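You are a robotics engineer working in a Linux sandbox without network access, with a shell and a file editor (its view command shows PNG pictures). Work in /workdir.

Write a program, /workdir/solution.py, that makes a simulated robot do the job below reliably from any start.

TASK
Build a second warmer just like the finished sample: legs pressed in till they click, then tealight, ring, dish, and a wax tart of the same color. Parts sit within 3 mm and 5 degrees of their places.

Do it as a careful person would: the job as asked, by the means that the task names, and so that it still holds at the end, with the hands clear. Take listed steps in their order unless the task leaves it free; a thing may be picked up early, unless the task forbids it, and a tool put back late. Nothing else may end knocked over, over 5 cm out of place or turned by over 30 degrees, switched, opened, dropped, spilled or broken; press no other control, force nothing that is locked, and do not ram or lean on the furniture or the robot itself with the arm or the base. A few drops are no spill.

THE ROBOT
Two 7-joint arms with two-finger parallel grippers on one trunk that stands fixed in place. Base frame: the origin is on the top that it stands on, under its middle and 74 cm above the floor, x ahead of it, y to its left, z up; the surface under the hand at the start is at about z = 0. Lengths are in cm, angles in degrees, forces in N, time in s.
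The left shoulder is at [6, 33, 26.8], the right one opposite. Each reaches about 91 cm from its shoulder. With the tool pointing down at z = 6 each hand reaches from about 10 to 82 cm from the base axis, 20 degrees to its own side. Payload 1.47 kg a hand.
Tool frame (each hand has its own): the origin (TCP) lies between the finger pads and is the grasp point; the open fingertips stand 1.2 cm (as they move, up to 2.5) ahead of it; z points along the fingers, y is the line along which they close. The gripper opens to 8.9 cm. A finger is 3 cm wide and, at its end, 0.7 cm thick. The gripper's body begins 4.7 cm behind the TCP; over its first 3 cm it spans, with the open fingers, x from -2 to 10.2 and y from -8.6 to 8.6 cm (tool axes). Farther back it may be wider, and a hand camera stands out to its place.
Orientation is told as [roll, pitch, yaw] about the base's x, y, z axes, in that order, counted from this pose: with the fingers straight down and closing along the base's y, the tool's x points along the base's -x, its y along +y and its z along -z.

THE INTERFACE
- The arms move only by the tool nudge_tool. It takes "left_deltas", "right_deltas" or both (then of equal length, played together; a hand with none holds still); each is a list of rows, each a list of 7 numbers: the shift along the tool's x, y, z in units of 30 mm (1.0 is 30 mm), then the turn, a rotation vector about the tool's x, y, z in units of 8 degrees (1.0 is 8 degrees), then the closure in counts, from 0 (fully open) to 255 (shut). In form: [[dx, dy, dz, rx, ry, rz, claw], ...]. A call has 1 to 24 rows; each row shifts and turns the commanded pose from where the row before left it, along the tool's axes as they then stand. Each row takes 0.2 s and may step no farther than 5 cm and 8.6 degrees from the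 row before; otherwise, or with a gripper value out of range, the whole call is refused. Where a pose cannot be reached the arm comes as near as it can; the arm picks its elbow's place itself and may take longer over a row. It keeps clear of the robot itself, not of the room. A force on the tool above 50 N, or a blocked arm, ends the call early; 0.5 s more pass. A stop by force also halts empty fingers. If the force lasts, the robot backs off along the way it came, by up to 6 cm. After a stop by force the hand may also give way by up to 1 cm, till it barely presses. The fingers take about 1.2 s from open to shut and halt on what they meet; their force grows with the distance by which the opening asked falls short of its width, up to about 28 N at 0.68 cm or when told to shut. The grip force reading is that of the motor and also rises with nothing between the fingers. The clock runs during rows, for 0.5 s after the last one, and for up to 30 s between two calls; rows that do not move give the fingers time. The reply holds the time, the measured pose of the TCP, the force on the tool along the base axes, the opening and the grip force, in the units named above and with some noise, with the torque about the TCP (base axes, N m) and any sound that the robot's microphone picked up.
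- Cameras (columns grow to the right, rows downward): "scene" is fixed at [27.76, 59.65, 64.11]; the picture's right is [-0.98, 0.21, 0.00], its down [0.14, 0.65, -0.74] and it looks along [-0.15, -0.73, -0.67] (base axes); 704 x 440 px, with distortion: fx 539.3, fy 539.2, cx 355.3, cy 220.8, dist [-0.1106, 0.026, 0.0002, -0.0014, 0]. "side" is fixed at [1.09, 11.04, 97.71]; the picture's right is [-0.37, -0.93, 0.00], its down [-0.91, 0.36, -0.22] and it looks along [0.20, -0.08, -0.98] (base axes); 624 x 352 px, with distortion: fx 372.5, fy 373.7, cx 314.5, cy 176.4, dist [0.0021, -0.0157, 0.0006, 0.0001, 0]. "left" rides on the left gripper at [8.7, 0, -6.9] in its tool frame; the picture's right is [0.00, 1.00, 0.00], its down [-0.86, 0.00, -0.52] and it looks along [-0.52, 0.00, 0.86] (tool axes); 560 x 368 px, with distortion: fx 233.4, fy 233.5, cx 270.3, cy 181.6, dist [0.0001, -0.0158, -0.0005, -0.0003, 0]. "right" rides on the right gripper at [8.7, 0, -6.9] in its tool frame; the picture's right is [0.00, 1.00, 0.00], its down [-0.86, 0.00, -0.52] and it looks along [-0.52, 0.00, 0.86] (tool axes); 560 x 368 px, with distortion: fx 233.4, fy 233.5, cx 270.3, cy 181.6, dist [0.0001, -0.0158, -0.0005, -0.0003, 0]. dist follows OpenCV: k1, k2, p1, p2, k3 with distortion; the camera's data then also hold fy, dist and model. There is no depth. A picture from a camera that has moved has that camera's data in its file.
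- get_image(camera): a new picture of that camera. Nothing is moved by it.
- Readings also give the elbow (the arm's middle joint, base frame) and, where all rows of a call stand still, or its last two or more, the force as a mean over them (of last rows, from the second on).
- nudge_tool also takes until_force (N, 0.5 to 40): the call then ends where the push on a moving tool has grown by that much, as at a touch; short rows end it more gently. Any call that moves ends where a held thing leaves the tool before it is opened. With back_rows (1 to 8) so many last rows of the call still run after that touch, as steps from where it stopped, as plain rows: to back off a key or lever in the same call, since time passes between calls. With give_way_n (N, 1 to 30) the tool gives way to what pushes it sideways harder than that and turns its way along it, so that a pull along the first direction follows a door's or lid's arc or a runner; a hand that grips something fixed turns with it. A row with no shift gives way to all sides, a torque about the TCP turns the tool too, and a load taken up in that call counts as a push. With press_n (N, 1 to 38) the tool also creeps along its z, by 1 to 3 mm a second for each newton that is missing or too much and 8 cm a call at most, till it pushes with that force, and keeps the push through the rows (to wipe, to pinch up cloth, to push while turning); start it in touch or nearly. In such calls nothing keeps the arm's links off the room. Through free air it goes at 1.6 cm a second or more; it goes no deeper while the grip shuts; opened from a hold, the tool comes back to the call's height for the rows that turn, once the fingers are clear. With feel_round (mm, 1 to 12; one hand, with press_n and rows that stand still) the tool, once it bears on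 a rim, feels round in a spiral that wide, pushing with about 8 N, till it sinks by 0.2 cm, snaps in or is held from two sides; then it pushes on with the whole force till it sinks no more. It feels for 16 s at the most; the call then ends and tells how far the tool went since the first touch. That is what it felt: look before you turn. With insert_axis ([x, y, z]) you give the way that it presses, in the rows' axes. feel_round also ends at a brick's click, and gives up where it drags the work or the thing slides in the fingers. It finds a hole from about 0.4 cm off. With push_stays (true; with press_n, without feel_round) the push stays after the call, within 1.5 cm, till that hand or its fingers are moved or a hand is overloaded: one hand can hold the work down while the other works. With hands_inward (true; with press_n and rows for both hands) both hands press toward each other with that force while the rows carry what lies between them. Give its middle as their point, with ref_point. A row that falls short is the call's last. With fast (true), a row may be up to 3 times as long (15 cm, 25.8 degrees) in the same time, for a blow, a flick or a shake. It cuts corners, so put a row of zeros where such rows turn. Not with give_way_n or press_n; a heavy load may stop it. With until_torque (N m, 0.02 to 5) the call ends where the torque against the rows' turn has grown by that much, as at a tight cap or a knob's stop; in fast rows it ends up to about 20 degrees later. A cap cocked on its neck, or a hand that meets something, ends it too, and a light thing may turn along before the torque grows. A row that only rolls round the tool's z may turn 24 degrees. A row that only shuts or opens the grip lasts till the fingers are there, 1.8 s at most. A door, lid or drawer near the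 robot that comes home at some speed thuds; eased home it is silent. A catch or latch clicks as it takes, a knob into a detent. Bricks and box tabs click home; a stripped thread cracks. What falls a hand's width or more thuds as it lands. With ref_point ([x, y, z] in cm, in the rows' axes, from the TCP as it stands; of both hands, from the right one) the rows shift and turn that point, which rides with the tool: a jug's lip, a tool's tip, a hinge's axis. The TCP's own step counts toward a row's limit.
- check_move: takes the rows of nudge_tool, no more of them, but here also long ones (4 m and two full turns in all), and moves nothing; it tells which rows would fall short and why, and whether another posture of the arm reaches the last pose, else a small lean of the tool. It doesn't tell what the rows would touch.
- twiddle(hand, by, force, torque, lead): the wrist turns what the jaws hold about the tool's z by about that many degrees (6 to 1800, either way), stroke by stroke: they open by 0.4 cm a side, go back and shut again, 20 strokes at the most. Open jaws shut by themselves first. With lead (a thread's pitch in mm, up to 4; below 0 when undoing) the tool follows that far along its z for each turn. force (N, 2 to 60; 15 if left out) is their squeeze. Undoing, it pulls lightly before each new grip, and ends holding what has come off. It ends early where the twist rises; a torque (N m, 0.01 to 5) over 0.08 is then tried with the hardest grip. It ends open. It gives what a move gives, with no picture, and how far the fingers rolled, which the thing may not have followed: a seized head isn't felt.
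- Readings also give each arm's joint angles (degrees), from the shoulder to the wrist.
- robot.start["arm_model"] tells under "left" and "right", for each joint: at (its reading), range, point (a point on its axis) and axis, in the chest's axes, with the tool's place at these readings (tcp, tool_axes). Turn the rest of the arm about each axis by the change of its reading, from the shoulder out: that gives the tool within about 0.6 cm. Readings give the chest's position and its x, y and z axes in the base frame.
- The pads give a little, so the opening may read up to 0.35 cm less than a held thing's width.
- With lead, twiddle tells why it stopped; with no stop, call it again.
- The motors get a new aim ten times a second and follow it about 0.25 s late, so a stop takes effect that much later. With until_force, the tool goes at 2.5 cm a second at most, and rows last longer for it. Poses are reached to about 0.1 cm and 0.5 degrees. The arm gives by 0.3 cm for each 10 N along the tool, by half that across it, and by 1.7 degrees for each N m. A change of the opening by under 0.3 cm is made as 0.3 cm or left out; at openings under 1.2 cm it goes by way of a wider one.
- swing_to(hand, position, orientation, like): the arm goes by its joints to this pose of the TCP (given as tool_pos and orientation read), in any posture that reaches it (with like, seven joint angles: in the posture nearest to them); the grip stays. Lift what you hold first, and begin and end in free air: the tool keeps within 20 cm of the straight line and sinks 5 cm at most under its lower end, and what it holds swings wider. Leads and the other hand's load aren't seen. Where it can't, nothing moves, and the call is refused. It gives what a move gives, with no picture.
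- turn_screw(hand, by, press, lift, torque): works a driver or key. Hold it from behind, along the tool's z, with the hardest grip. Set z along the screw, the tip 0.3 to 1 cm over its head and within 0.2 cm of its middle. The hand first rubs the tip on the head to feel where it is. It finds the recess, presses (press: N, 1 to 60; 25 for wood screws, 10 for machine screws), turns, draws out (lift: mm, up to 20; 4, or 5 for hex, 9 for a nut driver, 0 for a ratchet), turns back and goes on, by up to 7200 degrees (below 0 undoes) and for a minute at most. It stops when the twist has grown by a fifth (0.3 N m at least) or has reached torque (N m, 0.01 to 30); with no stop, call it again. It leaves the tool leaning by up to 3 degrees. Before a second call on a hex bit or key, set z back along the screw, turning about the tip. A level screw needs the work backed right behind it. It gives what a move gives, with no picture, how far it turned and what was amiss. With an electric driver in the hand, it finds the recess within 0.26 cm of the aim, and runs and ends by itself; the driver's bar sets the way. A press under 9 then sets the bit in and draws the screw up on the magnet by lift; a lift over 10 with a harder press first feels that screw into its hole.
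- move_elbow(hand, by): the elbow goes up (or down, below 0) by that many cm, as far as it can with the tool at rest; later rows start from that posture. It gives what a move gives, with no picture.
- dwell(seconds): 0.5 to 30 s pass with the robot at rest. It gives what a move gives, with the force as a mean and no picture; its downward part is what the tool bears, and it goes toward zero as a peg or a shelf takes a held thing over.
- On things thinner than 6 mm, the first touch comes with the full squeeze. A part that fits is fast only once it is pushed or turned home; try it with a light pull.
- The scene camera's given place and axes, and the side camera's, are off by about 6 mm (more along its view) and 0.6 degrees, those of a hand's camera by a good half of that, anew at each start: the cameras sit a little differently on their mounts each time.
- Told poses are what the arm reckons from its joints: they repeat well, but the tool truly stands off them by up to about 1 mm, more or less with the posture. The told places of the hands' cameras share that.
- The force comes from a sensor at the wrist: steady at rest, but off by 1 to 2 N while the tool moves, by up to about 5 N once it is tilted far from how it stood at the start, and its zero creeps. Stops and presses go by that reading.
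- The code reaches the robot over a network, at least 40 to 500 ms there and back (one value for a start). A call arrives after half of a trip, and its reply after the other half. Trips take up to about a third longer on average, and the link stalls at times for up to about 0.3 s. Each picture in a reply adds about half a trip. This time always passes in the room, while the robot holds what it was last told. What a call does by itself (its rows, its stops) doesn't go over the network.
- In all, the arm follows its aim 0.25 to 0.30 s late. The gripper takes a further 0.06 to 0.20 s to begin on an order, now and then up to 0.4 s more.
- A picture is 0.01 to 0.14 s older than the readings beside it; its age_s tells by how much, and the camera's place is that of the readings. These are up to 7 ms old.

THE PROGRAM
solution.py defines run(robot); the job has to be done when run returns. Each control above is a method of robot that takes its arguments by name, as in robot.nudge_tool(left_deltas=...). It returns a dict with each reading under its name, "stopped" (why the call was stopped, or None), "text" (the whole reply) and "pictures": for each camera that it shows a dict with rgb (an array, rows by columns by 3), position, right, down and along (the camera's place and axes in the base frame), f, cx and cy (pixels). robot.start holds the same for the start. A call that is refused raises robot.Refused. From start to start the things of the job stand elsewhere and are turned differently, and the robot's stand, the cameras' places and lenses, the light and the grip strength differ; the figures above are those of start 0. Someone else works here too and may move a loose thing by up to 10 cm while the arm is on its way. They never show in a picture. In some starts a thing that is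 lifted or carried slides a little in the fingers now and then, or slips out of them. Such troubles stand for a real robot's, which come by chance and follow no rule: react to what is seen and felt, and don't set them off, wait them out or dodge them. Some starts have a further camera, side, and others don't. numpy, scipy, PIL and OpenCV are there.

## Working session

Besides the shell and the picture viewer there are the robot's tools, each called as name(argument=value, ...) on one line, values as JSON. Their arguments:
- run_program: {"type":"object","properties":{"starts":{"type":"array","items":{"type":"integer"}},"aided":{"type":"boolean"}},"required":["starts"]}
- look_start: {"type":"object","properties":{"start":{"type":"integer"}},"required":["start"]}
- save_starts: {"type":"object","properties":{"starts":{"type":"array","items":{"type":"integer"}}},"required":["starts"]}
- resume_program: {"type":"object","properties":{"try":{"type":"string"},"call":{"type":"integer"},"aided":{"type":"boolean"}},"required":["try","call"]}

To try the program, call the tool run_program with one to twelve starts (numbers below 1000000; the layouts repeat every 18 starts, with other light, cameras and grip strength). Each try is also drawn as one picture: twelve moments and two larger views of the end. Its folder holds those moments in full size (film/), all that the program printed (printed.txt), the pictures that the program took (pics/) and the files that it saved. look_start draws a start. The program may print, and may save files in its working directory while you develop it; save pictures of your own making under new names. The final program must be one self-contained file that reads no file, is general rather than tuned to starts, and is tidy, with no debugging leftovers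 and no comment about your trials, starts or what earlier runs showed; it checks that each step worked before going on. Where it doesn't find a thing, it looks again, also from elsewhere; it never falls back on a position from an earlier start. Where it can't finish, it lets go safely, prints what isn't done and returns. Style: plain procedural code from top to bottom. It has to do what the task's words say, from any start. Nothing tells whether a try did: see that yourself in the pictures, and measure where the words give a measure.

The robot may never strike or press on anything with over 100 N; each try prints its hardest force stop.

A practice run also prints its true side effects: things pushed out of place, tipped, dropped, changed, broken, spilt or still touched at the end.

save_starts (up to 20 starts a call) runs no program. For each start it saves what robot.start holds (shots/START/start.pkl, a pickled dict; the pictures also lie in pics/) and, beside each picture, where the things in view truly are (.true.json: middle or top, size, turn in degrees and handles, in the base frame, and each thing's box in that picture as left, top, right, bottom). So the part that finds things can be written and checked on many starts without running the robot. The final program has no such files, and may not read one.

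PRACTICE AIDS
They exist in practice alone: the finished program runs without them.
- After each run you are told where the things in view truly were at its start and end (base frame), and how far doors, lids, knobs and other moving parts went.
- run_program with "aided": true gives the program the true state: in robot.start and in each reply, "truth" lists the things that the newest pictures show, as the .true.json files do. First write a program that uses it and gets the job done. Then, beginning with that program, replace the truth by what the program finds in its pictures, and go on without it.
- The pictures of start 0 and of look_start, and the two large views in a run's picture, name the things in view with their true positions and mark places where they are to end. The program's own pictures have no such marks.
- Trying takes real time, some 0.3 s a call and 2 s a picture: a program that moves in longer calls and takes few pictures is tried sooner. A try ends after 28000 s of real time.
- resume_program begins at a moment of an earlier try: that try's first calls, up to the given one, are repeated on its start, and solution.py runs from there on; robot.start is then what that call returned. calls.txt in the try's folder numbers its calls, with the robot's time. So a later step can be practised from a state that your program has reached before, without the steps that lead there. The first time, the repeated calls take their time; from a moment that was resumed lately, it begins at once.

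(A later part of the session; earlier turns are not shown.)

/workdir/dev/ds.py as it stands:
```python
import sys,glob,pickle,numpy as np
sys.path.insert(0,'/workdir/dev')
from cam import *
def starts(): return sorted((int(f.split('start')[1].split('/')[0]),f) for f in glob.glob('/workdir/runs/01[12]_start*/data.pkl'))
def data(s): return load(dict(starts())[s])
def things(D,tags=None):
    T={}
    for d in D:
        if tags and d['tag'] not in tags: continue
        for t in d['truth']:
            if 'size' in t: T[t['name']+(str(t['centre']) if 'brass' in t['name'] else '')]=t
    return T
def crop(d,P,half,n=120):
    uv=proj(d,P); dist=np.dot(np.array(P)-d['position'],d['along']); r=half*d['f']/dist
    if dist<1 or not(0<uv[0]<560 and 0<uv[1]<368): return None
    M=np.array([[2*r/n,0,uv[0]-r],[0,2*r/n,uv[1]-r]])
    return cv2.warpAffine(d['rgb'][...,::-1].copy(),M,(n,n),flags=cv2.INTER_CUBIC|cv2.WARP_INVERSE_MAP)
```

```bash
cd /workdir && sed -n 420,900p dev/p4_job.py
```

```text
        give_up(hand, tool, f"the fingers did not get round the {kind}")
    set_opening(hand, 0)
    return pose


def lift(kind, hand, pose):
    """Check that the fingers hold the part, which is at this pose, and lift it clear."""
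    if abs(opening(hand) - PARTS[kind].width) > 0.35:
        give_up(hand, measured(hand), f"the fingers did not close on the {kind}")
    now.load = SimpleNamespace(kind=kind, hand=hand, pose=chain(inverse(measured(hand)), pose), source=pose, awkward=False)
    now.on_warmer = False
    now.standing = [leg for leg in now.standing if kind != "leg" or gap(leg, pose[0]) > 2]
    now.sightings[kind] = [other for other in now.sightings[kind] if gap(other, middle_of(kind, pose)) > 2.5]
    move(hand, [raised(now.aim[hand], 3.0)], 1.5)
    check_load()


def drag_clear(hand, pose, pictures):
    """Slide a lying leg, held by its end, toward where there is most room round it."""
    def cost(way):
        swept = place(pose, np.outer((1, 3, 5, 7, 9), UP))[:, None] * [1, 1, 0] + np.outer((2, 3.5, 5, 6.5), way)
        risk = hazard(hand, (tool[0] + 4.5 * way, tool[1]), 3.0, obstacles()[obstacles()[:, 2] > 3.5])
        return 20 * clutter(pictures, swept + 0.7 * UP).mean() + risk

    tool = now.aim[hand]
    way = min(map(heading, range(0, 360, 30)), key=cost)
    move(hand, [(tool[0] + 4.5 * way + 0.1 * UP, tool[1])], 0.5, until_force=6)
    note("drag", way, opening(hand), measured(hand)[0] - tool[0])  # dev
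    now.sightings["leg"].insert(0, (middle_of("leg", pose) + measured(hand)[0] - tool[0]) * [1, 1, 0])
    let_go(hand, 1.5)


def pick_up(kind):
    """Find a loose part and take it; a leg that lies too near to something is dragged clear first."""
    for _ in range(3):
        pose, pictures = find_part(kind)
        hand, held, tool, firm = choose_grip(kind, pose, pictures)
        pose = close_on(kind, hand, held, tool)
        if firm:
            lift(kind, hand, pose)
            return
        drag_clear(hand, pose, pictures)
    raise Setback(f"the {kind} could not be got clear")


def check_load():
    """Where the load is gone from the fingers, note where to look for it."""
    load = now.load
    if load and opening(load.hand) < PARTS[load.kind].width - 0.6:
        now.load, below = None, measured(load.hand)[0] * [1, 1, 0]
        now.sightings[load.kind].insert(0, below)
        now.drops.append((load.kind, below))
        now.on_warmer = load.kind != "leg" and gap(below, now.base[0]) < 8
        if load.kind == "leg" and is_upright(load.source) and gap(below, load.source[0]) < 1:
            now.standing.append(load.source[0])
        raise Setback(f"the {load.kind} slipped out of the fingers")


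def carry_to(choices):
    """Carry the load to just over the best of these places that is in reach."""
    hover = PARTS[now.load.kind].hover
    for _, hand, hole, angle, tool in shortlist(choices):
        if go_to(hand, raised(tool, hover), [raised(tool, -0.8)]):
            return hole, angle, tool
    return None


def line_up(hole, angle):
    """Bring the load exactly over its seat, and give the tool's pose for the seated part."""
    hand, kind = now.load.hand, now.load.kind
    for _ in range(3):
        picture = look(hand)
        tool = chain(seat_pose(kind, hole, angle), inverse(now.load.pose))
        if not measure_work(picture):
            give_up(hand, tool, "the warmer is no longer where it was")
        tool = chain(seat_pose(kind, hole, angle), inverse(now.load.pose))
        off = gap(tool[0], picture.tool[0]) + 5 * np.linalg.norm(spin_between(tool[1], picture.tool[1]))
        move(hand, [raised(tool, PARTS[kind].hover)])
        check_load()
        if off < 0.6:
            return tool
    give_up(hand, tool, f"the {kind} could not be lined up")


def let_go(hand, wider):
    """Open the fingers a little, and draw the hand up and away."""
    now.load = None
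    set_opening(hand, min(opening(hand) + wider, FULL_OPENING))
    move(hand, [backed(now.aim[hand], 1.5)], 0.5)
    move(hand, [raised(backed(now.aim[hand], 3.5), 4.0)])


def feel_in(tool):
    """Lower the load until it rests in its seat; where it meets a rim first, try a little to each side."""
    hand, kind = now.load.hand, now.load.kind
    for radius, way in [(0, 0)] + list(product((0.13, 0.26), (0, 180, 90, 270))):
        goal = tool[0] + radius * heading(tool_yaw(tool[1]) + way), tool[1]
        move(hand, [raised(goal, 1.6)], 0.6, until_force=4)
        left = lower(hand, raised(goal, -0.6), 3, 2.2) - 0.6
        note("feel", kind, radius, way, "left", left, bool(now.reading["stopped"]), "off", (measured(hand)[0] - goal[0])[:2])  # dev
        check_load()
        if not now.reading["stopped"] or left > 2:
            break
        if left < 0.42 or now.clicked:
            return
        move(hand, [raised(now.aim[hand], 0.8)], 0.4)
    move(hand, [raised(now.aim[hand], PARTS[kind].hover)], 2.0)
    now.load.awkward = kind == "tealight"
    give_up(hand, tool, f"the {kind} did not go into its seat")


def press(hand, deepest):
    """Press straight down until there is a click, then ease off.  The arm bends aside under the
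    load, so each step steers it back."""
    start, at_rest = measured(hand), np.array(now.reading[hand + "_ft_force"])
    shift, twist = np.zeros(3), np.zeros(3)
    for _ in range(25):
        (position, axes), force = measured(hand), now.reading[hand + "_ft_force"] - at_rest
        if now.clicked or force[2] > 42 or start[0][2] - position[2] > deepest:
            break
        step = np.r_[(start[0] - position + 0.015 * force)[:2], -0.17]
        swing = 0.7 * spin_between(axes, start[1])
        nudge(hand, step, swing)
        shift, twist = shift + step, twist + swing
    note("press", _, position - start[0], "F", force, now.clicked)  # dev
    nudge(hand, (measured(hand)[0] - start[0]) * UP - shift, -twist)


def press_on_shoulder(hole):
    """Take a leg that stands in its hole by its pin, and press it home with the fingertips."""
    held = (LEG_SHOULDER + 0.45 + tip_length(0.6)) * UP, tool_axes(180)
    choices = []
    for hand, angle in product(HANDS, range(0, 360, 15)):
        tool = chain(seat_pose("leg", hole, angle), inverse(held))
        choices.append((hazard(hand, tool, 3.2, obstacles(without=tool[0])) + effort(hand, tool), hand, angle, tool))
    for _, hand, angle, tool in shortlist(choices):
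        if go_to(hand, raised(tool, 4.0), [raised(tool, -1.5)]):
            set_opening(hand, 3.2)
            measure_work(look(hand))
            lower(hand, chain(seat_pose("leg", hole, angle), inverse(held)), 3, 1.0)
            set_opening(hand, 0)
            has_pin = opening(hand) > 0.25
            note("pin", opening(hand))  # dev
            if has_pin:
                press(hand, 1.0)
            let_go(hand, 2.6)
            if not has_pin:
                now.filled.remove(hole)
                now.sightings["leg"].insert(0, now.base[0])
                raise Setback("the leg did not stay in its hole")
            return


def press_leg_in(hole, tool):
    hand = now.load.hand
    feel_in(tool)
    press(hand, 0.45)
    now.filled.append(hole)
    let_go(hand, 2.0)


def set_on_seat(tool):
    """Lower the load onto its seat and let go.  Where the fingers meet the warmer first, as they do
    in the dish, the load is let go from there."""
    hand, kind = now.load.hand, now.load.kind
    short = max(0, FINGER_STOP.get(kind, 0) - lowest_tip(tool, opening(hand)))
    move(hand, [raised(tool, max(12.0 - PARTS[kind].seat, 3.5))], 2.0)
    check_load()
    feel_in(raised(tool, short))
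    move(hand, [raised(now.aim[hand], 0.35 if short and kind == "tart" else 0.05)], 0.2)
    now.on_warmer = True
    let_go(hand, 0.7)


def set_down():
    """Put the load on a bare place of the table."""
    hand, kind = now.load.hand, now.load.kind
    choice = carry_to(spare_places(hand, kind, now.load.pose))
    if not choice:
        raise Setback(f"there is no place to set the {kind} down")
    pose = chain(choice[2], now.load.pose)
    look(hand)
    tool = off_the_table(chain(pose, inverse(now.load.pose)), opening(hand))
    left = lower(hand, raised(tool, -0.2), 3, 1.5)
    note("set down", kind, "left", left, pose[0])  # dev
    check_load()
    if left > 0.7:
        give_up(hand, tool, f"something lies where the {kind} was to be set down")
    now.sightings[kind].insert(0, middle_of(kind, pose) * [1, 1, 0])
    now.spares.append(now.sightings[kind][0])
    if kind == "leg" and is_upright(pose):
        now.standing.append(pose[0])
    let_go(hand, 1.2)


def inspect(kind, view_cost):
    """Look at a part on the warmer: gives how well it was seen, its pose, and whether it sits right."""
    picture = look_at(seat_pose(kind)[0] + PARTS[kind].height * UP, 22, HANDS, view_cost)
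    now.placed.append(kind)
    measure_work(picture)
    now.placed.pop()
    seat = seat_pose(kind)
    quality, pose = fit(EDGES[kind], [picture], [seat], (0.3, 0.3, 0.1, 5, 5, 3 * (kind == "ring")))
    tilt = np.degrees(np.arccos(min(pose[1][2, 2], 1)))
    note("seated", kind, quality, pose[0] - seat[0], tilt, pose[0], truth=kind)  # dev
    return quality, pose, quality > 0.45 and gap(pose[0], seat[0]) < 0.3 and pose[0][2] < seat[0][2] + 0.35 and tilt < 5


def install_leg(count):
    """Go on until this many legs have clicked home."""
    if len(now.filled) < count:
        hole, _, tool = fetch("leg")
        press_leg_in(hole, tool)
    if not now.clicked:
        press_on_shoulder(now.filled[-1])
    if not now.clicked:
        raise Setback("the leg did not click")


def fetch(kind):
    """Bring a part over its seat, by way of the table where one grip will not do."""
    for _ in range(4):
        if now.lost:
            find_work()
        if not now.load:
            pick_up(kind)
        now.clicked = False
        choice = not now.load.awkward and carry_to(seat_choices(now.load.hand, kind, now.load.pose))
        if choice:
            return choice[0], choice[1], line_up(*choice[:2])
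        set_down()
    raise Setback(f"the {kind} could not be brought to the warmer")


def take_back(kind, pose):
    """Take a part that does not sit right off the warmer, with the fingers between the legs."""
    held = held_pose(kind, 0)
    choices = [choice for hand in HANDS for choice in seat_choices(hand, kind, held)]
    for _, hand, _, angle, _ in shortlist([(cost + effort(hand, tool), hand, *rest, tool) for cost, hand, *rest, tool in choices]):
        axes = pose[1] @ turn("z", angle) if kind == "ring" else seat_pose(kind, None, angle)[1]
        tool = chain((pose[0], axes), inverse(held))
        if go_to(hand, raised(tool, PARTS[kind].hover), [tool]):
            set_opening(hand, PARTS[kind].gape)
            lift(kind, hand, close_on(kind, hand, held, tool))
            return


def install(kind):
    """Put a part on its seat, unless it has dropped there, and look whether it sits right."""
    if not now.on_warmer:
        set_on_seat(fetch(kind)[2])
    for view_cost in (effort, at_wind(90), at_wind(270)):
        quality, pose, sits = inspect(kind, view_cost)
        if sits:
            now.placed.append(kind)
            now.on_warmer = False
            return
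    if quality > 0.45:
        take_back(kind, pose)
    else:
        now.on_warmer = False
        now.sightings[kind].append(now.base[0])
    raise Setback(f"the {kind} did not sit right")


def recover():
    """Come to a state from which the next try can begin."""
    for hand in set(HANDS) - now.parked:
        now.aim[hand] = measured(hand)
        if not now.load or now.load.hand != hand:
            set_opening(hand, max(opening(hand) + 0.8, 3.2))
        if now.aim[hand][0][2] < 20:
            move(hand, [raised(now.aim[hand], 5.0)], 1.5)


def persist(step, *arguments):
    """Do a step, trying again after each setback, and tell whether it was done."""
    for _ in range(8):
        try:
            check_load()
            step(*arguments)
            return True
        except Setback as setback:
            print(f"Setback: {setback}.")
            recover()
    return False


def tidy_up():
    if now.load:
        set_down()
    for hand in HANDS:
        park(hand)


def run(robot):
    vars(now).update(robot=robot, reading=robot.start, claw=dict.fromkeys(HANDS, 0), parked=set(), calibrated=set(),
                     mount=dict.fromkeys(HANDS, np.zeros(6)), base=None, lost=True, wax=None, surveys=0, failures=[],
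                     searched=[], drops=[], spares=[],
                     filled=[], placed=[], load=None, on_warmer=False, clicked=False)
    now.aim = {hand: measured(hand) for hand in HANDS}
    for hand in HANDS:
        move(hand, [raised(now.aim[hand], max(0, 36 - now.aim[hand][0][2]))])
    steps = [("finding the parts", get_ready)] + [(f"leg {count}", install_leg, count) for count in (1, 2, 3)]
    steps += [(kind, install, kind) for kind in ("tealight", "ring", "dish", "tart")]
    while steps and persist(*steps[0][1:]):
        steps.pop(0)
    persist(tidy_up)
    print("Not done: " + ", ".join(step[0] for step in steps) + "." if steps else "The warmer is built.")
```

```bash
cd /workdir && cat dev/p2_see.py
```

```text
# ---------------------------------------------------------------- pictures

def take_picture(hand):
    shot = now.robot.get_image(camera=hand)["pictures"][hand]
    return develop(hand, shot, measured(hand), opening(hand))


def develop(hand, shot, tool, width):
    """Tell a picture's colors relative to the table's wood, and mask the hand's own fingers."""
    rgb = cv2.GaussianBlur(np.asarray(shot["rgb"], np.float32), (0, 0), 0.7) + 2
    axes = np.array([shot["right"], shot["down"], shot["along"]], float).T
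    picture = SimpleNamespace(
        hand=hand, tool=tool, told=(np.array(shot["position"], float), axes),
        focal=np.array([shot["f"], shot.get("fy", shot["f"])]), middle=np.array([shot["cx"], shot["cy"]]),
        lens=shot.get("dist", [0] * 5), clear=np.ones(rgb.shape[:2], np.float32))
    half, tip = width / 2, tip_length(width)
    finger = [(half - 0.1, tip), (half + 0.8, tip), (half + 1.5, tip - 2), (half - 0.1, tip - 4.6), (half + 1.9, tip - 4.6)]
    link = [(half + 0.6, tip - 3.6), (half + 2.2, tip - 3.6), (half / 2 + 5.5, -4.7), (half / 2 + 0.8, -4.7)]
    for side in (-1, 1):
        for depth, section in ((1.65, finger), (1.4, link)):
            cover(picture, place(tool, [(x, side * y, z) for x in (-depth, depth) for y, z in section]))
    picture.clear[-22:] = 0
    red, green, blue = np.moveaxis(rgb, 2, 0)
    wood = (picture.clear > 0) & (np.abs(blue / red - 0.74) < 0.16) & (np.abs((red + blue) / green - 1.9) < 0.14)
    wood = wood if wood.sum() > 2000 else picture.clear > 0
    picture.glare = ramp(rgb.max(2), 245, 253) * ramp(rgb.min(2), 205, 230)
    level = np.median(green[wood])
    red, green, blue = (color / np.median(color[wood] / green[wood]) / level for color in (red, green, blue))
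    picture.light, picture.blue, picture.rose = (red + green + blue) / 3, blue - red, red + blue - 2 * green
    return picture


def camera_pose(picture, mount=None):
    mount = now.mount[picture.hand] if mount is None else mount
    return chain(picture.told, (mount[:3], spin(mount[3:])))


def project(picture, points, mount=None):
    """Pixels at which the points are seen; points beside or behind the lens land far outside."""
    position, axes = camera_pose(picture, mount)
    local = (points - position) @ axes
    x, y = (np.clip(local[..., k] / np.maximum(local[..., 2], 0.01), -2, 2) for k in (0, 1))
    k1, k2, p1, p2, k3 = picture.lens
    square = np.minimum(x * x + y * y, 3)
    radial = 1 + square * (k1 + square * (k2 + square * k3))
    bent = (x * radial + 2 * p1 * x * y + p2 * (square + 2 * x * x),
            y * radial + 2 * p2 * x * y + p1 * (square + 2 * y * y))
    return np.stack(bent, -1) * picture.focal + picture.middle


def cover(picture, points):
    hull = cv2.convexHull(np.round(project(picture, points)).astype(np.int32))
    cv2.fillConvexPoly(picture.clear, hull, 0)


def pick(image, pixels):
    """The image's values at these pixels, 0 outside."""
    grid = pixels.reshape(len(pixels), -1, 2).astype(np.float32)
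    return cv2.remap(image, grid, None, cv2.INTER_LINEAR).reshape(pixels.shape[:-1])


def ramp(values, low, high):
    return np.clip((values - low) / (high - low), 0, 1)


def channel(picture, name):
    """An image of the picture by name; the kinds of surface are told from 0 to 1."""
    if not hasattr(picture, name):
        setattr(picture, name, np.float32(surface(picture, name)))
    return getattr(picture, name)


def surface(picture, name):
    blue, rose = picture.blue / (picture.light + 0.03), picture.rose / (picture.light + 0.03)
    if name == "tint":
        return (picture.blue * now.wax[0] + picture.rose * now.wax[1]) / np.hypot(*now.wax)
    if name == "wax":
        alike = ramp(np.hypot(blue - now.wax[0], rose - now.wax[1]) / np.hypot(*now.wax), 0.8, 0.45)
        return np.maximum(alike, 0.6 * picture.glare)
    if name == "vivid":
        grey = np.clip(blue, -0.05, 0.3)
        return ramp(np.hypot(blue - grey, rose - 0.25 * grey), 0.1, 0.22)
    if name == "colored":
        return np.maximum(channel(picture, "vivid"), 0.6 * picture.glare)
    if name == "brass":
        return ramp(-blue, 0.15, 0.35) * ramp(-rose, 0.03, 0.1)
    if name == "grey":
        return ramp(blue, 0.04, 0.12) * (1 - channel(picture, "vivid"))
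    if name == "bare":
        return cv2.erode(cv2.blur(channel(picture, "wood"), (3, 3)), np.ones((5, 5)))
    if name == "wood":
        return ramp(np.hypot(blue + 0.04, rose), 0.18, 0.11) * ramp(blue, 0.11, 0.06) * ramp(picture.light, 0.15, 0.3)
    wood = channel(picture, "wood") + 1e-3
    around = cv2.blur(picture.light * wood, (61, 61)) / cv2.blur(wood, (61, 61))
    if name == "dark":
        return np.maximum(channel(picture, "grey"), ramp(picture.light / around, 0.5, 0.3)) * ramp(picture.light / around, 1.1, 0.9)
    return channel(picture, "grey") * ramp(picture.light / around, 0.95, 1.15)


# ---------------------------------------------------------------- searching from afar

def disc(inner, outer):
    reach = int(outer / CELL) + 1
    radius = CELL * np.hypot(*np.mgrid[-reach:reach + 1, -reach:reach + 1])
    kernel = ramp(radius, outer + CELL / 2, outer - CELL / 2) * ramp(radius, inner - CELL / 2, inner + CELL / 2)
    return np.float32(kernel / kernel.sum())


def grid_around(middle, reach):
    xs, ys = (np.arange(max(low, centre - reach), min(high, centre + reach), CELL)
              for centre, (low, high) in zip(middle, WORK_AREA))
    return np.stack(np.meshgrid(xs, ys, [0.0], indexing="ij"), -1)[:, :, 0]


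def likeness(picture, zones, grid):
    """How well each place of the grid shows these zones, and how much the picture's say counts there."""
    score, say = 1.0, 1.0
    for height in {zone[0] for zone in zones}:
        pixels = project(picture, grid + height * UP)
        clear = pick(picture.clear, pixels)
        for _, inner, outer, name, low, high in (zone for zone in zones if zone[0] == height):
            kernel = disc(inner or -1, outer)
            seen = cv2.filter2D(clear, -1, kernel)
            share = cv2.filter2D(pick(channel(picture, name), pixels) * clear, -1, kernel) / (seen + 1e-3)
            score, say = score * ramp(share, low, high), np.minimum(say, ramp(seen, 0.5, 0.9))
    sight = camera_pose(picture)[0] - grid
    return score, say * (sight[..., 2] / np.linalg.norm(sight, axis=-1)) ** 4


def spot(name, pictures, middle=(35, 0), reach=100):
    """Places on the table where the pictures show this look, as (score, position), best first."""
    grid = grid_around(middle, reach)
    if min(grid.shape[:2]) < 3:
        return []
    scores, says = np.array([likeness(picture, LOOKS[name], grid) for picture in pictures]).swapaxes(0, 1)
    if len(pictures) > 1:
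        scores = ndimage.maximum_filter(scores, (1, 3, 3))
    score = ndimage.gaussian_filter((scores * says).sum(0) / (says.sum(0) + 0.15), 1.0)
    peaks = np.argwhere((score == ndimage.maximum_filter(score, 9)) & (score > 0.08))
    return sorted(((score[i, j], grid[i, j]) for i, j in peaks), key=lambda peak: -peak[0])


def brass_bar(picture, middle, reach):
    """The ends of the longest streak of brass near this place, taken to lie on the table, or None."""
    grid = grid_around(middle, reach) + 0.7 * UP
    brass = pick(channel(picture, "brass") * picture.clear, project(picture, grid))
    offsets, bars = np.moveaxis(np.mgrid[-18:19, -18:19] * CELL, 0, -1), []
    for angle in range(0, 180, 3):
        along, across = (np.abs(offsets @ heading(angle + side)[:2]) for side in (0, 90))
        core, flanks = (along < 4.2) & (across < 0.45), (along < 5.4) & (np.abs(across - 1.3) < 0.35)
        score = cv2.filter2D(brass, -1, np.float32(core / core.sum() - flanks / flanks.sum()))
        bars.append((score.max(), angle, grid.reshape(-1, 3)[score.argmax()]))
    score, angle, position = max(bars, key=lambda bar: bar[0])
    note("bar", score, angle, position)  # dev
    return position + np.outer([-4.2, 4.2], heading(angle)) if score > 0.25 else None


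def cross_bars(pictures, bars):
    """The middle and the direction of a rod that two pictures show as these streaks."""
    eyes = [camera_pose(picture)[0] for picture in pictures]
    normals = [unit(np.cross(*(bar - eye))) for eye, bar in zip(eyes, bars)]
    direction = unit(np.cross(*normals))
    sights = [np.cross(normal, bar.mean(0) - eye) for normal, bar, eye in zip(normals, bars, eyes)]
    planes = np.array(normals + [0.2 * unit(sight) for sight in sights])
    return np.linalg.lstsq(planes, (planes * (eyes + eyes)).sum(1), rcond=None)[0], direction


def clutter(pictures, points, name="bare"):
    """For each point just over the table: 1 where no picture shows bare wood behind it."""
    bare, seen = 0.0, 0.0
    for picture in pictures:
        pixels = project(picture, points)
        clear = pick(picture.clear, pixels)
        bare, seen = np.maximum(bare, clear * pick(channel(picture, name), pixels)), np.maximum(seen, clear)
    return (1 - bare) * (0.3 + 0.7 * seen)


def map_bulky_things(pictures, known):
    """For each cell of the table, its distance from big things that are none of the known ones."""
    grid = grid_around((35, 0), 100)
    cores = ndimage.distance_transform_edt(clutter(pictures, grid + 0.5 * UP, "wood") > 0.6) * CELL > 3.4
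    for position in known:
        cores &= np.linalg.norm(grid[..., :2] - position[:2], axis=-1) > 6.5
    labels, count = ndimage.label(ndimage.distance_transform_edt(~cores) * CELL < 4)
    taken = np.zeros(cores.shape, np.uint8)
    for label in range(1, count + 1):
        cv2.fillConvexPoly(taken, cv2.convexHull(np.int32(np.argwhere(labels == label)[:, ::-1])), 1)
    return (ndimage.distance_transform_edt(1 - taken) - ndimage.distance_transform_edt(taken)) * CELL


def wax_color(pictures, position):
    """The color of the tart at this position, from where it shows most clearly."""
    points = np.vstack([circle(radius, 0) for radius in (0.3, 0.6, 0.9)]) + position
    colors = []
    for picture in pictures:
        pixels = project(picture, points)
        pixels = pixels[(pick(picture.clear, pixels) > 0.9) & (pick(channel(picture, "vivid"), pixels) > 0.5)]
        if len(pixels) > 100:
            light = pick(picture.light, pixels) + 0.03
            colors.append([np.median(pick(image, pixels) / light) for image in (picture.blue, picture.rose)])
    colors.sort(key=lambda color: -np.hypot(color[0] - 0.2, color[1] - 0.05))
    return np.median(colors[:3], axis=0) if colors else None


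# ---------------------------------------------------------------- measuring from near

def circle(radius, height):
    angles = np.linspace(0, 2 * np.pi, 60, endpoint=False)
    return np.stack([radius * np.cos(angles), radius * np.sin(angles), np.full(60, height)], 1)


def cylinder(radius, bottom, top):
    return np.vstack([circle(radius, bottom), circle(radius, top)])


def outline(picture, pose, points):
    """Points along the outline of a convex body as the picture sees it: in the body's frame,
    as pixels, and the outward normals there."""
    pixels = project(picture, place(pose, points))
    order = cv2.convexHull(np.float32(pixels), returnPoints=False)[:, 0]
    order = np.r_[order, order[0]]
    sides = np.diff(pixels[order], axis=0)
    lengths = np.linalg.norm(sides, axis=1) + 1e-6
    way = np.r_[0, np.cumsum(np.minimum(lengths, 25))]
    count = int(np.clip(way[-1] / 2.5, 8, 160))
    along = np.interp((np.arange(count) + 0.5) / count * way[-1], way, np.arange(len(way)))
    index, share = along.astype(int), (along % 1)[:, None]
    marks = points[order[index]] * (1 - share) + points[order[index + 1]] * share
    normals = sides[index] @ [[0, -1], [1, 0]] / lengths[index, None]
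    return marks, project(picture, place(pose, marks)), normals


def visible_marks(picture, edges, pose):
    """For each edge, the marks on it that the picture can see.  Later solids hide earlier edges."""
    eye = place(inverse(pose), camera_pose(picture)[0])
    found, solids = [], []
    for edge in edges[::-1]:
        circles = [circle(*level) + edge.at for level in edge.profile]
        pieces = [outline(picture, pose, np.vstack(circles[k:k + 2])) for k in range(max(len(circles) - 1, 1))]
        marks, pixels, normals = (np.vstack(column) for column in zip(*pieces))
        facing = ((marks - edge.at) * (eye - marks))[:, :2].sum(1)
        keep = (pick(picture.clear, pixels + 2 * normals) > 0.99) & (facing * edge.side >= 0)
        for margin, bodies in ((-0.3, pieces if len(pieces) > 1 else []), (2.0, solids)):
            for _, border, outward in bodies:
                keep &= (pixels @ outward.T - (border * outward).sum(1)).max(1) > margin
        solids += pieces if edge.solid else []
        if keep.any() and edge.weight:
            found.append(SimpleNamespace(picture=picture, edge=edge, marks=marks[keep], pixels=pixels[keep],
                                         normals=normals[keep]))
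    return found


def contrast(run, offsets):
    """How sharply the run's channel steps the right way at its marks, moved by each of the offsets."""
    image, pixels = channel(run.picture, run.edge.channel), run.pixels[:, None] + offsets
    across = 0.75 * run.normals[:, None]
    step = pick(image, pixels - across) - pick(image, pixels + across)
    return run.edge.sign * step if run.edge.sign else np.abs(step)


def pull_in(runs, reach):
    """The shift in the picture that lays the marks best on its edges, and how well they lie then."""
    shifts = np.mgrid[-reach:reach + 1, -reach:reach + 1].reshape(2, -1).T
    weight = sum(run.edge.weight * len(run.marks) for run in runs) + 10
    score = sum(run.edge.weight * np.tanh(contrast(run, shifts) / 0.07).sum(0) for run in runs) / weight
    score = score - 0.1 * (shifts ** 2).sum(1) / reach ** 2
    return np.max(score), shifts[np.argmax(score)]


def trace(run, shift, reach):
    """Find the true edge next to each mark of the run."""
    steps = np.arange(-reach, reach + 0.1, 0.5)
    strength = contrast(run, shift + steps[:, None] * run.normals[:, None])
    best = np.clip(np.argmax(strength * np.exp(-0.5 * (steps / reach) ** 2), 1), 1, len(steps) - 2)
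    before, peak, after = (strength[np.arange(len(best)), best + k] for k in (-1, 0, 1))
    way = steps[best] + 0.5 * np.clip(0.5 * (after - before) / np.maximum(2 * peak - before - after, 1e-6), -1, 1)
    run.found = run.pixels + shift + way[:, None] * run.normals
    run.trust = ramp(peak, 0.015, 0.06) * (np.abs(way) < reach - 0.5)


def fit(edges, pictures, guesses, spread, reach=12):
    """Lay a body's edges on the pictures, beginning from the likeliest of the guessed poses.
    Gives the share of the edges that were found, and the pose."""
    guesses = sorted(guesses, key=lambda guess: -pull_in(visible_marks(pictures[-1], edges, guess), reach)[0])
    return max((refine(edges, pictures, guess, spread, reach) for guess in guesses[:3]), key=lambda result: result[0])


def fit_any_turn(edges, pictures, guesses, spread):
    """The same for a body with holes or legs that may be turned any way round its axis."""
    round_edges = [edge for edge in edges if not any(edge.at[:2])]
    other_edges = [edge for edge in edges if any(edge.at[:2])]
    _, (position, axes) = fit(round_edges, pictures, guesses, spread)
    turned = [(position, axes @ turn("z", angle)) for angle in range(0, 360, 4)]
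    best = max(turned, key=lambda pose: pull_in(visible_marks(pictures[-1], other_edges, pose), 2)[0])
    return refine(edges, pictures, best, spread, 3)


def refine(edges, pictures, guess, spread, reach, calibrate=False):
    """spread tells how far the guess may be off: three shifts and three turns, by the base axes.
    With calibrate, the mount of the pictures' camera is fitted too."""
    scale = np.r_[spread[:3], np.radians(spread[3:]), calibrate * MOUNT_SPREAD, np.full(len(edges), 0.4)]
    values, free = np.zeros(len(scale)), np.flatnonzero(scale)

    def pose_at(values):
        change = values[:6] * scale[:6]
        return guess[0] + change[:3], spin(change[3:]) @ guess[1]

    def misses(values):
        pose, change = pose_at(values), values * scale
        mount = change[6:12] if calibrate else None
        return np.concatenate([((project(run.picture, place(pose, run.marks), mount) - run.found) * run.normals).sum(1)
                               + change[12 + edges.index(run.edge)] for run in runs])

    for window in (5, 4, 3, 2, 2):
        runs = []
        for picture in pictures:
            seen = visible_marks(picture, edges, pose_at(values))
            shift = pull_in(seen, reach)[1] if window == 5 else np.zeros(2)
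            for run in seen:
                trace(run, shift, window)
            runs += seen
        if not runs:
            return 0.0, guess
        trust = np.concatenate([run.trust * run.edge.weight for run in runs])
        miss = misses(values)
        slopes = np.stack([(misses(values + 1e-3 * np.eye(len(scale))[k]) - miss) / 1e-3 for k in free], 1)
        step = np.zeros(len(free))
        for slack in np.array([100, 1, 0.5, 0.3, 0.2, 0.2]) * window:
            weighted = slopes.T * trust / (1 + ((miss + slopes @ step) / slack) ** 2)
            step = -np.linalg.solve(weighted @ slopes + np.eye(len(free)), weighted @ miss + values[free])
        values[free] += step
        values[12:] = np.clip(values[12:], -2, 2)
        if calibrate:
            now.mount[pictures[0].hand] = values[6:12] * scale[6:12]
    now.swell = values[12:] * 0.4  # dev
    weights, off_axis = (np.concatenate([np.full(len(run.marks), value(run.edge)) for run in runs])
                         for value in (lambda edge: edge.weight, lambda edge: any(edge.at[:2])))
    found = trust * (np.abs(misses(values)) < 0.9)
    shares = [found[group].sum() / (weights[group].sum() + 5) for group in (off_axis, ~off_axis) if group.any()]
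    return float(min(found.sum() / (weights.sum() + 5), 1.5 * min(shares))), pose_at(values)


def look(hand):
    """Take a picture.  Where the hand holds a part, see how that sits by now, and blank it out."""
    picture, load = take_picture(hand), now.load
    if load and load.hand == hand:
        part, expected = PARTS[load.kind], chain(picture.tool, load.pose)
        guesses = [raised(expected, -slide) for slide in (0, 0.4, 0.8, 1.2)]
        spread = {"leg": (0.07, 0.07, 0.4, 1, 1, 0), "ring": (0.3, 0.3, 0.3, 3, 3, 4)}.get(load.kind, (0.05, 0.05, 0.4, 0, 0, 0))
        quality, pose = fit(EDGES[load.kind], [picture], guesses, spread, 4)
        note("load", load.kind, quality, pose[0] - expected[0], "in tool", chain(inverse(picture.tool), pose)[0], pose[0], truth=load.kind)  # dev
        if quality > 0.4:
            load.pose = chain(inverse(picture.tool), pose)
        cover(picture, place(pose, cylinder(part.radius + 0.2, 0, part.height)))
    return picture
```

```bash
cd /workdir && cat dev/p9_dev.py dev/build.py dev/ed.py dev/lg2.sh dev/lab.py; ls runs | tail -30; ls
```

```text
import pickle, time, traceback
_shots=[]; _truth=[None]
_NAME={'base':'warmer base','ring':'warmer ring','dish':'warmer dish','tealight':'tall tealight','tart':'pink wax tart','leg':'brass leg','lying':'brass leg'}
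def note(*a,truth=None):
    def f(x):
        if isinstance(x,(float,np.floating)): return f'{x:.2f}'
        if isinstance(x,np.ndarray): return '['+' '.join(f'{v:.2f}' for v in x.ravel())+']'
        return str(x)
    extra=''
    if truth and _truth[0]:
        ref=[x for x in a if isinstance(x,np.ndarray) and x.shape==(3,)][-1]
        ts=[t for t in _truth[0] if t['name']==_NAME[truth]]
        if ts:
            t=min(ts,key=lambda t:gap(t['centre'],ref)); foot=np.array(t['centre'])-[0,0,t['size'][2]/2*(truth!='lying')]
            extra=f" | err {f(ref-foot)} tilt {t['tilt']} yaw {(t['yaw']+90)%120:.0f}"
    with open('log.txt','a') as o: print(f"{now.reading['t']:.0f} #{len(_shots)-1}",*map(f,a),extra,file=o)
def take_picture(hand):
    r=now.robot.get_image(camera=hand); d=dict(r['pictures'][hand]); d['rgb']=np.array(d['rgb'])
    d.update(hand=hand,tool=measured(hand),opening=opening(hand),truth=r.get('truth'),mount=now.mount[hand].copy(),t=now.reading['t'],base=now.base,filled=list(now.filled),placed=list(now.placed),load=now.load and (now.load.kind,now.load.pose),wax=getattr(now,'wax',None))
    _shots.append(d); _truth[0]=r.get('truth')
    return develop(hand,d,d['tool'],d['opening'])
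_run=run; _print=print
def print(*a,**k):
    if 'file' not in k: note('PRINT',*a)
    _print(*a,**k)
def run(robot):
    try: _run(robot)
    finally:
        with open('data.pkl','wb') as o: pickle.dump(_shots,o)
        note('cpu',time.process_time())
_play=play; _calls=[0]
def play(hand,rows,**o):
    r=_play(hand,rows,**o)
    with open('moves.txt','a') as f: _print(f"{r['t']:.1f}",hand,len(rows),o,r[hand+'_tool_pos'],r[hand+'_orientation'],'F',r[hand+'_ft_force'],'w',r[hand+'_gripper_width'],r.get('heard') or '',r['stopped'] or '',file=f)
    return r
def vnote(*a):
    with open('moves.txt','a') as f: _print(f"{now.reading['t']:.1f}",*[np.round(x,1) if isinstance(x,(float,np.ndarray)) else x for x in a],file=f)

_play2=play; _rng=[None]
def play(hand,rows,**o):
    load=now.load
    if _DROP and load and load.hand==hand and not o and any(rows[0][:6]):
        if _rng[0] is None: _rng[0]=np.random.default_rng(int(abs(now.sample[0]*1000+now.base[0][1]*1e5)))
        if not hasattr(load,'drop_at'):
            p,n,lo,hi=_DROP.get(load.kind,(0,0,1,2))
            load.drop_at=int(_rng[0].integers(lo,hi)) if _rng[0].random()<p and sum(k==load.kind for k,_ in now.drops)<n else 10**9
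        if load.drop_at<len(rows) or (load.drop_at<1000 and getattr(load,'lined',0)):
            k=min(load.drop_at,len(rows)-1,20); claw=int(np.interp(opening(hand)+0.9,[0,0.8,1.89,5.41,7.21,8.87],[255,230,200,100,50,0]))
            _play2(hand,rows[:k]+[r[:6]+[claw] for r in rows[k:k+3]]); r=_play2(hand,[[0]*6+[claw]]*2+[[0]*6+[255]]*8)
            note('FORCED DROP',load.kind,measured(hand)[0]); r['stopped']='forced drop'; _after(load.kind,hand); return r
        load.drop_at-=len(rows)
    return _play2(hand,rows,**o)
_line_up=line_up
def line_up(*a):
    now.load.lined=1
    return _line_up(*a)

def _after(kind,hand):
    if not _truth[0]: return
    now.robot.dwell(seconds=2.5); seen={}
    for cam in ('scene',hand):
        for t in now.robot.get_image(camera=cam).get('truth') or []:
            if t['name'].endswith(kind if kind!='tart' else 'wax tart') and (kind!='leg' or t['tilt']>3): seen[str(t['centre'])]=t
    note('DROP ended',*[f"{t['name'][:6]} {np.round(np.array(t['centre'])-now.base[0]*[1,1,0],1)} tilt {t['tilt']};" for t in seen.values()])
import sys,re
parts=['p0_head','p1_motion','p2_see','p3_plan','p4_job']
s=''.join(open(f'/workdir/dev/{n}.py').read() for n in parts)
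if 'final' in sys.argv: s=''.join(l for l in s.splitlines(True) if not l.rstrip().endswith('# dev'))
else:
    s+=open('/workdir/dev/p9_dev.py').read()+'\n_DROP={}\n'+'\n'.join(sys.argv[1:])+'\n'
compile(s,'solution.py','exec'); open('/workdir/solution.py','w').write(s); print(len(s.splitlines()),'lines')
P0,P1,P2,P3,P4,P9=[f'/workdir/dev/{n}.py' for n in ('p0_head','p1_motion','p2_see','p3_plan','p4_job','p9_dev')]
def sub(p,a,b,n=1):
    s=open(p).read(); assert a in s,(p,a); open(p,'w').write(s.replace(a,b) if n==0 else s.replace(a,b,n))
def redef(p,name,new):
    "replace one top-level function"
    import re
    s=open(p).read(); m=re.search(r'^def '+name+r'\(.*?(?=^\S|\Z)',s,re.S|re.M) 
    a=s.index('def '+name+'('); rest=s[a:]; m=re.search(r'\n\n\n(?=\S)',rest); b=a+m.start()+1 if m else len(s)
    open(p,'w').write(s[:a]+(new.strip('\n')+'\n' if new.strip() else '')+(s[b:] if new.strip() else s[b+2:]))
#!/bin/bash
# lg2.sh run [max lines] : the story of a run from its first drop on
grep -E "DROP|fallen|grip |PRINT|set down|feel|press|drag|pin |survey|in base.* 0\.[5-9][0-9] \[| work 0\.[0-5]|seated" /workdir/runs/$1/log.txt | sed 's/  | err/ err/; s/PRINT Setback://; s/ tilt 0 yaw.*//; s/\(survey\).*\(standing [0-9]\).*/\1 \2/; s/\([^0-9]\)0\.\([0-9][0-9]\)/\1.\2/g; s/ off \[.*//' | cut -c1-${W:-150} | awk "/${3:-DROP|slipped}/{p=1} p" | head -${2:-30}
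import sys,os; sys.path.insert(0,'/workdir/dev')
from ds import *
exec(compile(''.join(open(f'/workdir/dev/{n}.py').read() for n in ('p0_head','p1_motion','p2_see','p3_plan','p4_job') if os.path.exists(f'/workdir/dev/{n}.py')),'sol','exec'))
np.set_printoptions(precision=2,suppress=True,linewidth=170)
NAME={'base':'warmer base','ring':'warmer ring','dish':'warmer dish','tealight':'tall tealight','tart':'pink wax tart','sample':'sample warmer'}
def reset():
    now.mount={}; now.failures=[]; now.load=None; now.searched=[]; now.drops=[]; now.spares=[]
    for h in HANDS: now.mount[h]=np.zeros(6)
    now.wax=np.array([-0.03,0.38])
def dv(d):
    p=develop(d['hand'],d,d['tool'],d['opening']); p.rgb=d['rgb']; p.raw=d; return p
def tpose(t):
    return np.array([*t['centre'][:2],t['centre'][2]-t['size'][2]/2]),turn('z',t['yaw']+90)
def overlay(p,edges,pose,n=400,pad=1.3):
    runs=visible_marks(p,edges,pose)
    if not runs: return np.zeros((n,n,3),np.uint8)
    px=np.vstack([r.pixels for r in runs]); c=(px.min(0)+px.max(0))/2; r=(px.max(0)-px.min(0)).max()/2*pad+3; k=n/2/r
    M=np.array([[1/k,0,c[0]-r],[0,1/k,c[1]-r]]); im=cv2.warpAffine(p.rgb[...,::-1].copy(),M,(n,n),flags=cv2.INTER_CUBIC|cv2.WARP_INVERSE_MAP)
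    for run in runs:
        trace(run,np.zeros(2),2)
        for q,f,t in zip(run.pixels,run.found,run.trust):
            cv2.circle(im,tuple(np.round((q-c+r)*k*4).astype(int)),5,(0,255,0),-1,cv2.LINE_AA,2)
            if t>0.3: cv2.circle(im,tuple(np.round((f-c+r)*k*4).astype(int)),4,(0,0,255),-1,cv2.LINE_AA,2)
    return im
reset()
import pickle
def shots(run): return pickle.load(open(f'/workdir/runs/{run}/data.pkl','rb'))
def state(d):
    now.mount[d['hand']]=d['mount']; now.base=d['base']; now.filled=d['filled']; now.placed=d['placed']
    if d['wax'] is not None: now.wax=d['wax']
    return dv(d)
def grey(a): return cv2.cvtColor(np.uint8(np.clip(a,0,1)*255),cv2.COLOR_GRAY2BGR)
def note(*a,truth=None): pass
def world(run,i,first=0):
    "state of the program at picture i, with the survey that begins at picture `first`"
    D=shots(run); now.overview=[state(d) for d in D[first:first+8]]
    now.sample=spot('sample',now.overview)[0][1]; now.base=D[i]['base']; now.filled=D[first]['filled']
    now.standing=[p for s,p in spot('leg',now.overview) if s>0.3 and is_loose(p,'leg')]
    now.bulk=map_bulky_things(now.overview,[now.sample,now.base[0]])
    for d in D[:i+1]: now.mount[d['hand']]=d['mount']
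    p=state(D[i]); now.parked=set(HANDS)-{p.hand}; now.aim={p.hand:p.tool}; now.calibrated=set(HANDS); return p
015_start1
016_start1
016_start2
017_start0
017_start2
018_start0
018_start3
018_start4
018_start5
018_start6
018_start7
019_start10
019_start11
019_start12
019_start3
019_start8
019_start9
020_start12
021_start12
021_start13
021_start14
021_start15
022_start12
022_start14
022_start15
022_start16
023_start17
023_start3
023_start8
023_start9
dev
pics
runs
shots
solution.py
start0
tr.py
```

```bash
cd /workdir && ls runs/023_start8 && grep -h "seated tart" runs/*/log.txt | cut -c1-160 | tail -40
```

```text
calls.txt
data.pkl
film
film.png
log.txt
moves.txt
pics
printed.txt
solution.py
578 #62 seated tart 0.84 [0.03 -0.06 -0.05] [-2.25 -1.69 0.00] [12.58 9.50 9.08]  | err [-0.02 -0.20 -0.27] tilt 0 yaw 118
476 #43 seated tart 0.89 [0.04 0.01 -0.06] [-0.81 -1.46 -0.00] [16.53 3.37 9.05]  | err [-0.07 0.17 -0.30] tilt 0 yaw 116
766 #84 seated tart 0.89 [-0.04 -0.11 -0.06] 3.49 [24.81 -0.22 9.13]  | err [0.11 -0.22 -0.22] tilt 0 yaw 9
490 #47 seated tart 0.89 [0.09 -0.23 0.41] 4.87 [45.25 -37.83 9.62]  | err [0.15 -0.03 0.27] tilt 0 yaw 49
494 #48 seated tart 0.86 [-0.15 -0.14 -0.09] 3.34 [45.02 -37.74 9.19]  | err [-0.08 0.06 -0.16] tilt 0 yaw 49
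652 #66 seated tart 0.88 [-0.05 -0.11 -0.01] 1.84 [34.22 -32.96 9.17]  | err [-0.08 0.04 -0.18] tilt 0 yaw 48
710 #68 seated tart 0.70 [-0.05 -0.09 -0.05] 1.71 [16.95 -6.33 9.15]  | err [0.05 -0.03 -0.20] tilt 0 yaw 34
421 #45 seated tart 0.87 [-0.09 -0.06 -0.09] 3.84 [30.17 -13.96 9.23]  | err [-0.03 -0.16 -0.12] tilt 0 yaw 1
1097 #110 seated tart 0.78 [0.07 0.02 -0.01] 2.58 [22.80 -28.32 9.23]  | err [-0.00 0.08 -0.12] tilt 0 yaw 83
554 #53 seated tart 0.79 [-0.03 0.01 0.01] 3.17 [16.70 -2.50 9.12]  | err [-0.30 0.00 -0.23] tilt 0 yaw 49
484 #48 seated tart 0.86 [-0.16 -0.07 0.00] 4.30 [16.77 -15.39 9.13]  | err [-0.03 -0.29 -0.22] tilt 0 yaw 38
614 #50 seated tart 0.73 [0.05 -0.01 -0.01] 2.58 [22.18 -2.19 9.34]  | err [-0.12 0.01 -0.01] tilt 0 yaw 111
856 #62 seated tart 0.84 [0.01 -0.05 -0.01] 2.95 [19.92 -20.66 9.25]  | err [-0.08 -0.16 -0.10] tilt 0 yaw 42
460 #50 seated tart 0.80 [0.01 -0.03 0.01] 2.28 [16.88 -11.60 9.15]  | err [-0.02 -0.10 -0.20] tilt 0 yaw 14
516 #49 seated tart 0.84 [-0.05 -0.04 -0.00] 2.73 [28.31 -33.09 9.29]  | err [-0.09 -0.09 -0.06] tilt 0 yaw 5
478 #46 seated tart 0.75 [-0.18 -0.03 0.00] 3.08 [27.37 -9.78 9.26]  | err [-0.03 0.22 -0.09] tilt 0 yaw 100
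824 #68 seated tart 0.84 [0.20 0.02 -0.00] 1.51 [17.43 -0.72 9.28]  | err [0.13 0.18 -0.07] tilt 0 yaw 87
452 #44 seated tart 0.89 [0.05 -0.07 -0.01] 3.40 [19.14 4.50 9.32]  | err [-0.06 -0.10 -0.03] tilt 0 yaw 51
```

```bash
cd /workdir && grep -A14 "recognize tart" runs/023_start8/log.txt | tail -40 | cut -c1-200; grep -h "seated dish" runs/*/log.txt | cut -c1-160 | tail -20
```

```text
765 #63 recognize tart 0.84 [31.46 26.98 0.00]  | err [0.06 0.18 -0.05] tilt 0 yaw 67
768 #63 grip tart left cost 0.59 yaw -195.00 lean 0.00 crowd 0.01 at [0.00 0.00 3.26] True 
769 #64 pregrasp tart 0.80 [31.46 26.96 0.00]  | err [0.06 0.16 -0.05] tilt 0 yaw 67
783 #64 FORCED DROP tart [28.74 21.45 12.97] 
783 #64 DROP ended pink w [13.7 26.2  0.9] tilt 0; 
783 #64 PRINT Setback: the tart slipped out of the fingers. 
791 #65 recognize tart 0.82 [30.91 25.70 0.00]  | err [0.11 0.20 -0.05] tilt 0 yaw 57
794 #65 grip tart left cost 0.72 yaw -210.00 lean 0.00 crowd 0.02 at [0.00 0.00 3.26] True 
795 #66 pregrasp tart 0.80 [30.95 25.67 0.00]  | err [0.15 0.17 -0.05] tilt 0 yaw 57
808 #67 load tart 0.67 [0.01 0.02 0.16] in tool [-0.08 -0.01 3.08] [17.20 -0.68 16.48]  | err [0.00 0.02 0.13] tilt 0 yaw 87
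808 #67 work 0.71 [17.16 -0.74 0.03] 19.57  | err [0.16 0.26 0.03] tilt 0 yaw 20
816 #67 feel tart 0 0 left -0.10 True off [-0.03 0.01] 
824 #68 work 0.77 [17.23 -0.74 -0.02] 18.06  | err [0.23 0.26 -0.02] tilt 0 yaw 20
824 #68 seated tart 0.84 [0.20 0.02 -0.00] 1.51 [17.43 -0.72 9.28]  | err [0.13 0.18 -0.07] tilt 0 yaw 87
833 #68 PRINT The warmer is built. 
833 #68 cpu 68.14 
504 #56 seated dish 0.97 [-0.09 0.08 -0.07] [-0.13 0.31 -0.00] [12.58 9.55 8.69]  | err [-0.02 -0.05 -0.11] tilt 0 yaw 22
440 #39 seated dish 0.96 [0.04 -0.04 -0.08] [-0.29 -0.28 -0.00] [16.46 3.33 8.62]  | err [0.06 0.13 -0.18] tilt 0 yaw 8
675 #75 seated dish 0.91 [0.08 0.09 0.16] 0.74 [24.87 -0.02 8.91]  | err [0.17 0.08 0.11] tilt 0 yaw 85
448 #43 seated dish 0.97 [0.07 -0.01 0.12] 0.17 [45.21 -37.67 8.85]  | err [0.01 -0.07 0.05] tilt 0 yaw 106
588 #59 seated dish 0.90 [-0.01 0.02 -0.04] 0.95 [34.22 -32.80 8.70]  | err [0.02 0.00 -0.10] tilt 0 yaw 28
666 #64 seated dish 0.96 [0.04 0.01 0.01] 0.53 [17.08 -6.28 8.69]  | err [0.08 0.02 -0.11] tilt 0 yaw 79
354 #38 seated dish 0.94 [0.10 0.05 0.15] 0.66 [30.31 -13.77 8.92]  | err [0.21 0.03 0.12] tilt 0 yaw 26
1021 #103 seated dish 0.90 [-0.01 0.04 0.01] 0.58 [22.74 -28.30 8.81]  | err [0.14 0.20 0.01] tilt 0 yaw 11
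516 #49 seated dish 0.89 [-0.02 -0.05 0.04] 0.57 [16.76 -2.53 8.68]  | err [-0.14 -0.03 -0.12] tilt 0 yaw 48
442 #44 seated dish 0.93 [0.04 0.01 0.02] 0.51 [17.00 -15.31 8.71]  | err [-0.00 -0.11 -0.09] tilt 0 yaw 20
570 #46 seated dish 0.95 [0.02 -0.00 0.00] 0.49 [22.10 -2.17 8.82]  | err [-0.00 0.03 0.02] tilt 0 yaw 61
770 #55 seated dish 0.92 [0.04 0.02 0.02] 0.62 [20.00 -20.58 8.70]  | err [0.10 -0.08 -0.10] tilt 0 yaw 89
419 #45 seated dish 0.52 [-0.05 -0.07 0.05] 6.95 [16.74 -11.62 8.80]  | err [-0.06 -0.02 -0.00] tilt 0 yaw 76
422 #46 seated dish 0.84 [-0.00 0.00 0.01] 0.57 [16.84 -11.62 8.72]  | err [0.04 -0.02 -0.08] tilt 0 yaw 76
476 #45 seated dish 0.96 [-0.01 0.00 -0.01] 0.25 [28.36 -33.02 8.77]  | err [-0.04 -0.02 -0.03] tilt 0 yaw 107
444 #42 seated dish 0.93 [0.00 -0.03 0.02] 0.94 [27.53 -9.81 8.82]  | err [0.03 0.09 0.02] tilt 0 yaw 92
761 #62 seated dish 0.97 [0.03 0.02 -0.01] 0.20 [17.18 -0.69 8.73]  | err [0.08 0.21 -0.07] tilt 0 yaw 30
414 #40 seated dish 0.90 [0.01 -0.01 -0.00] 0.37 [19.13 4.54 8.83]  | err [0.03 0.04 0.03] tilt 0 yaw 93
```

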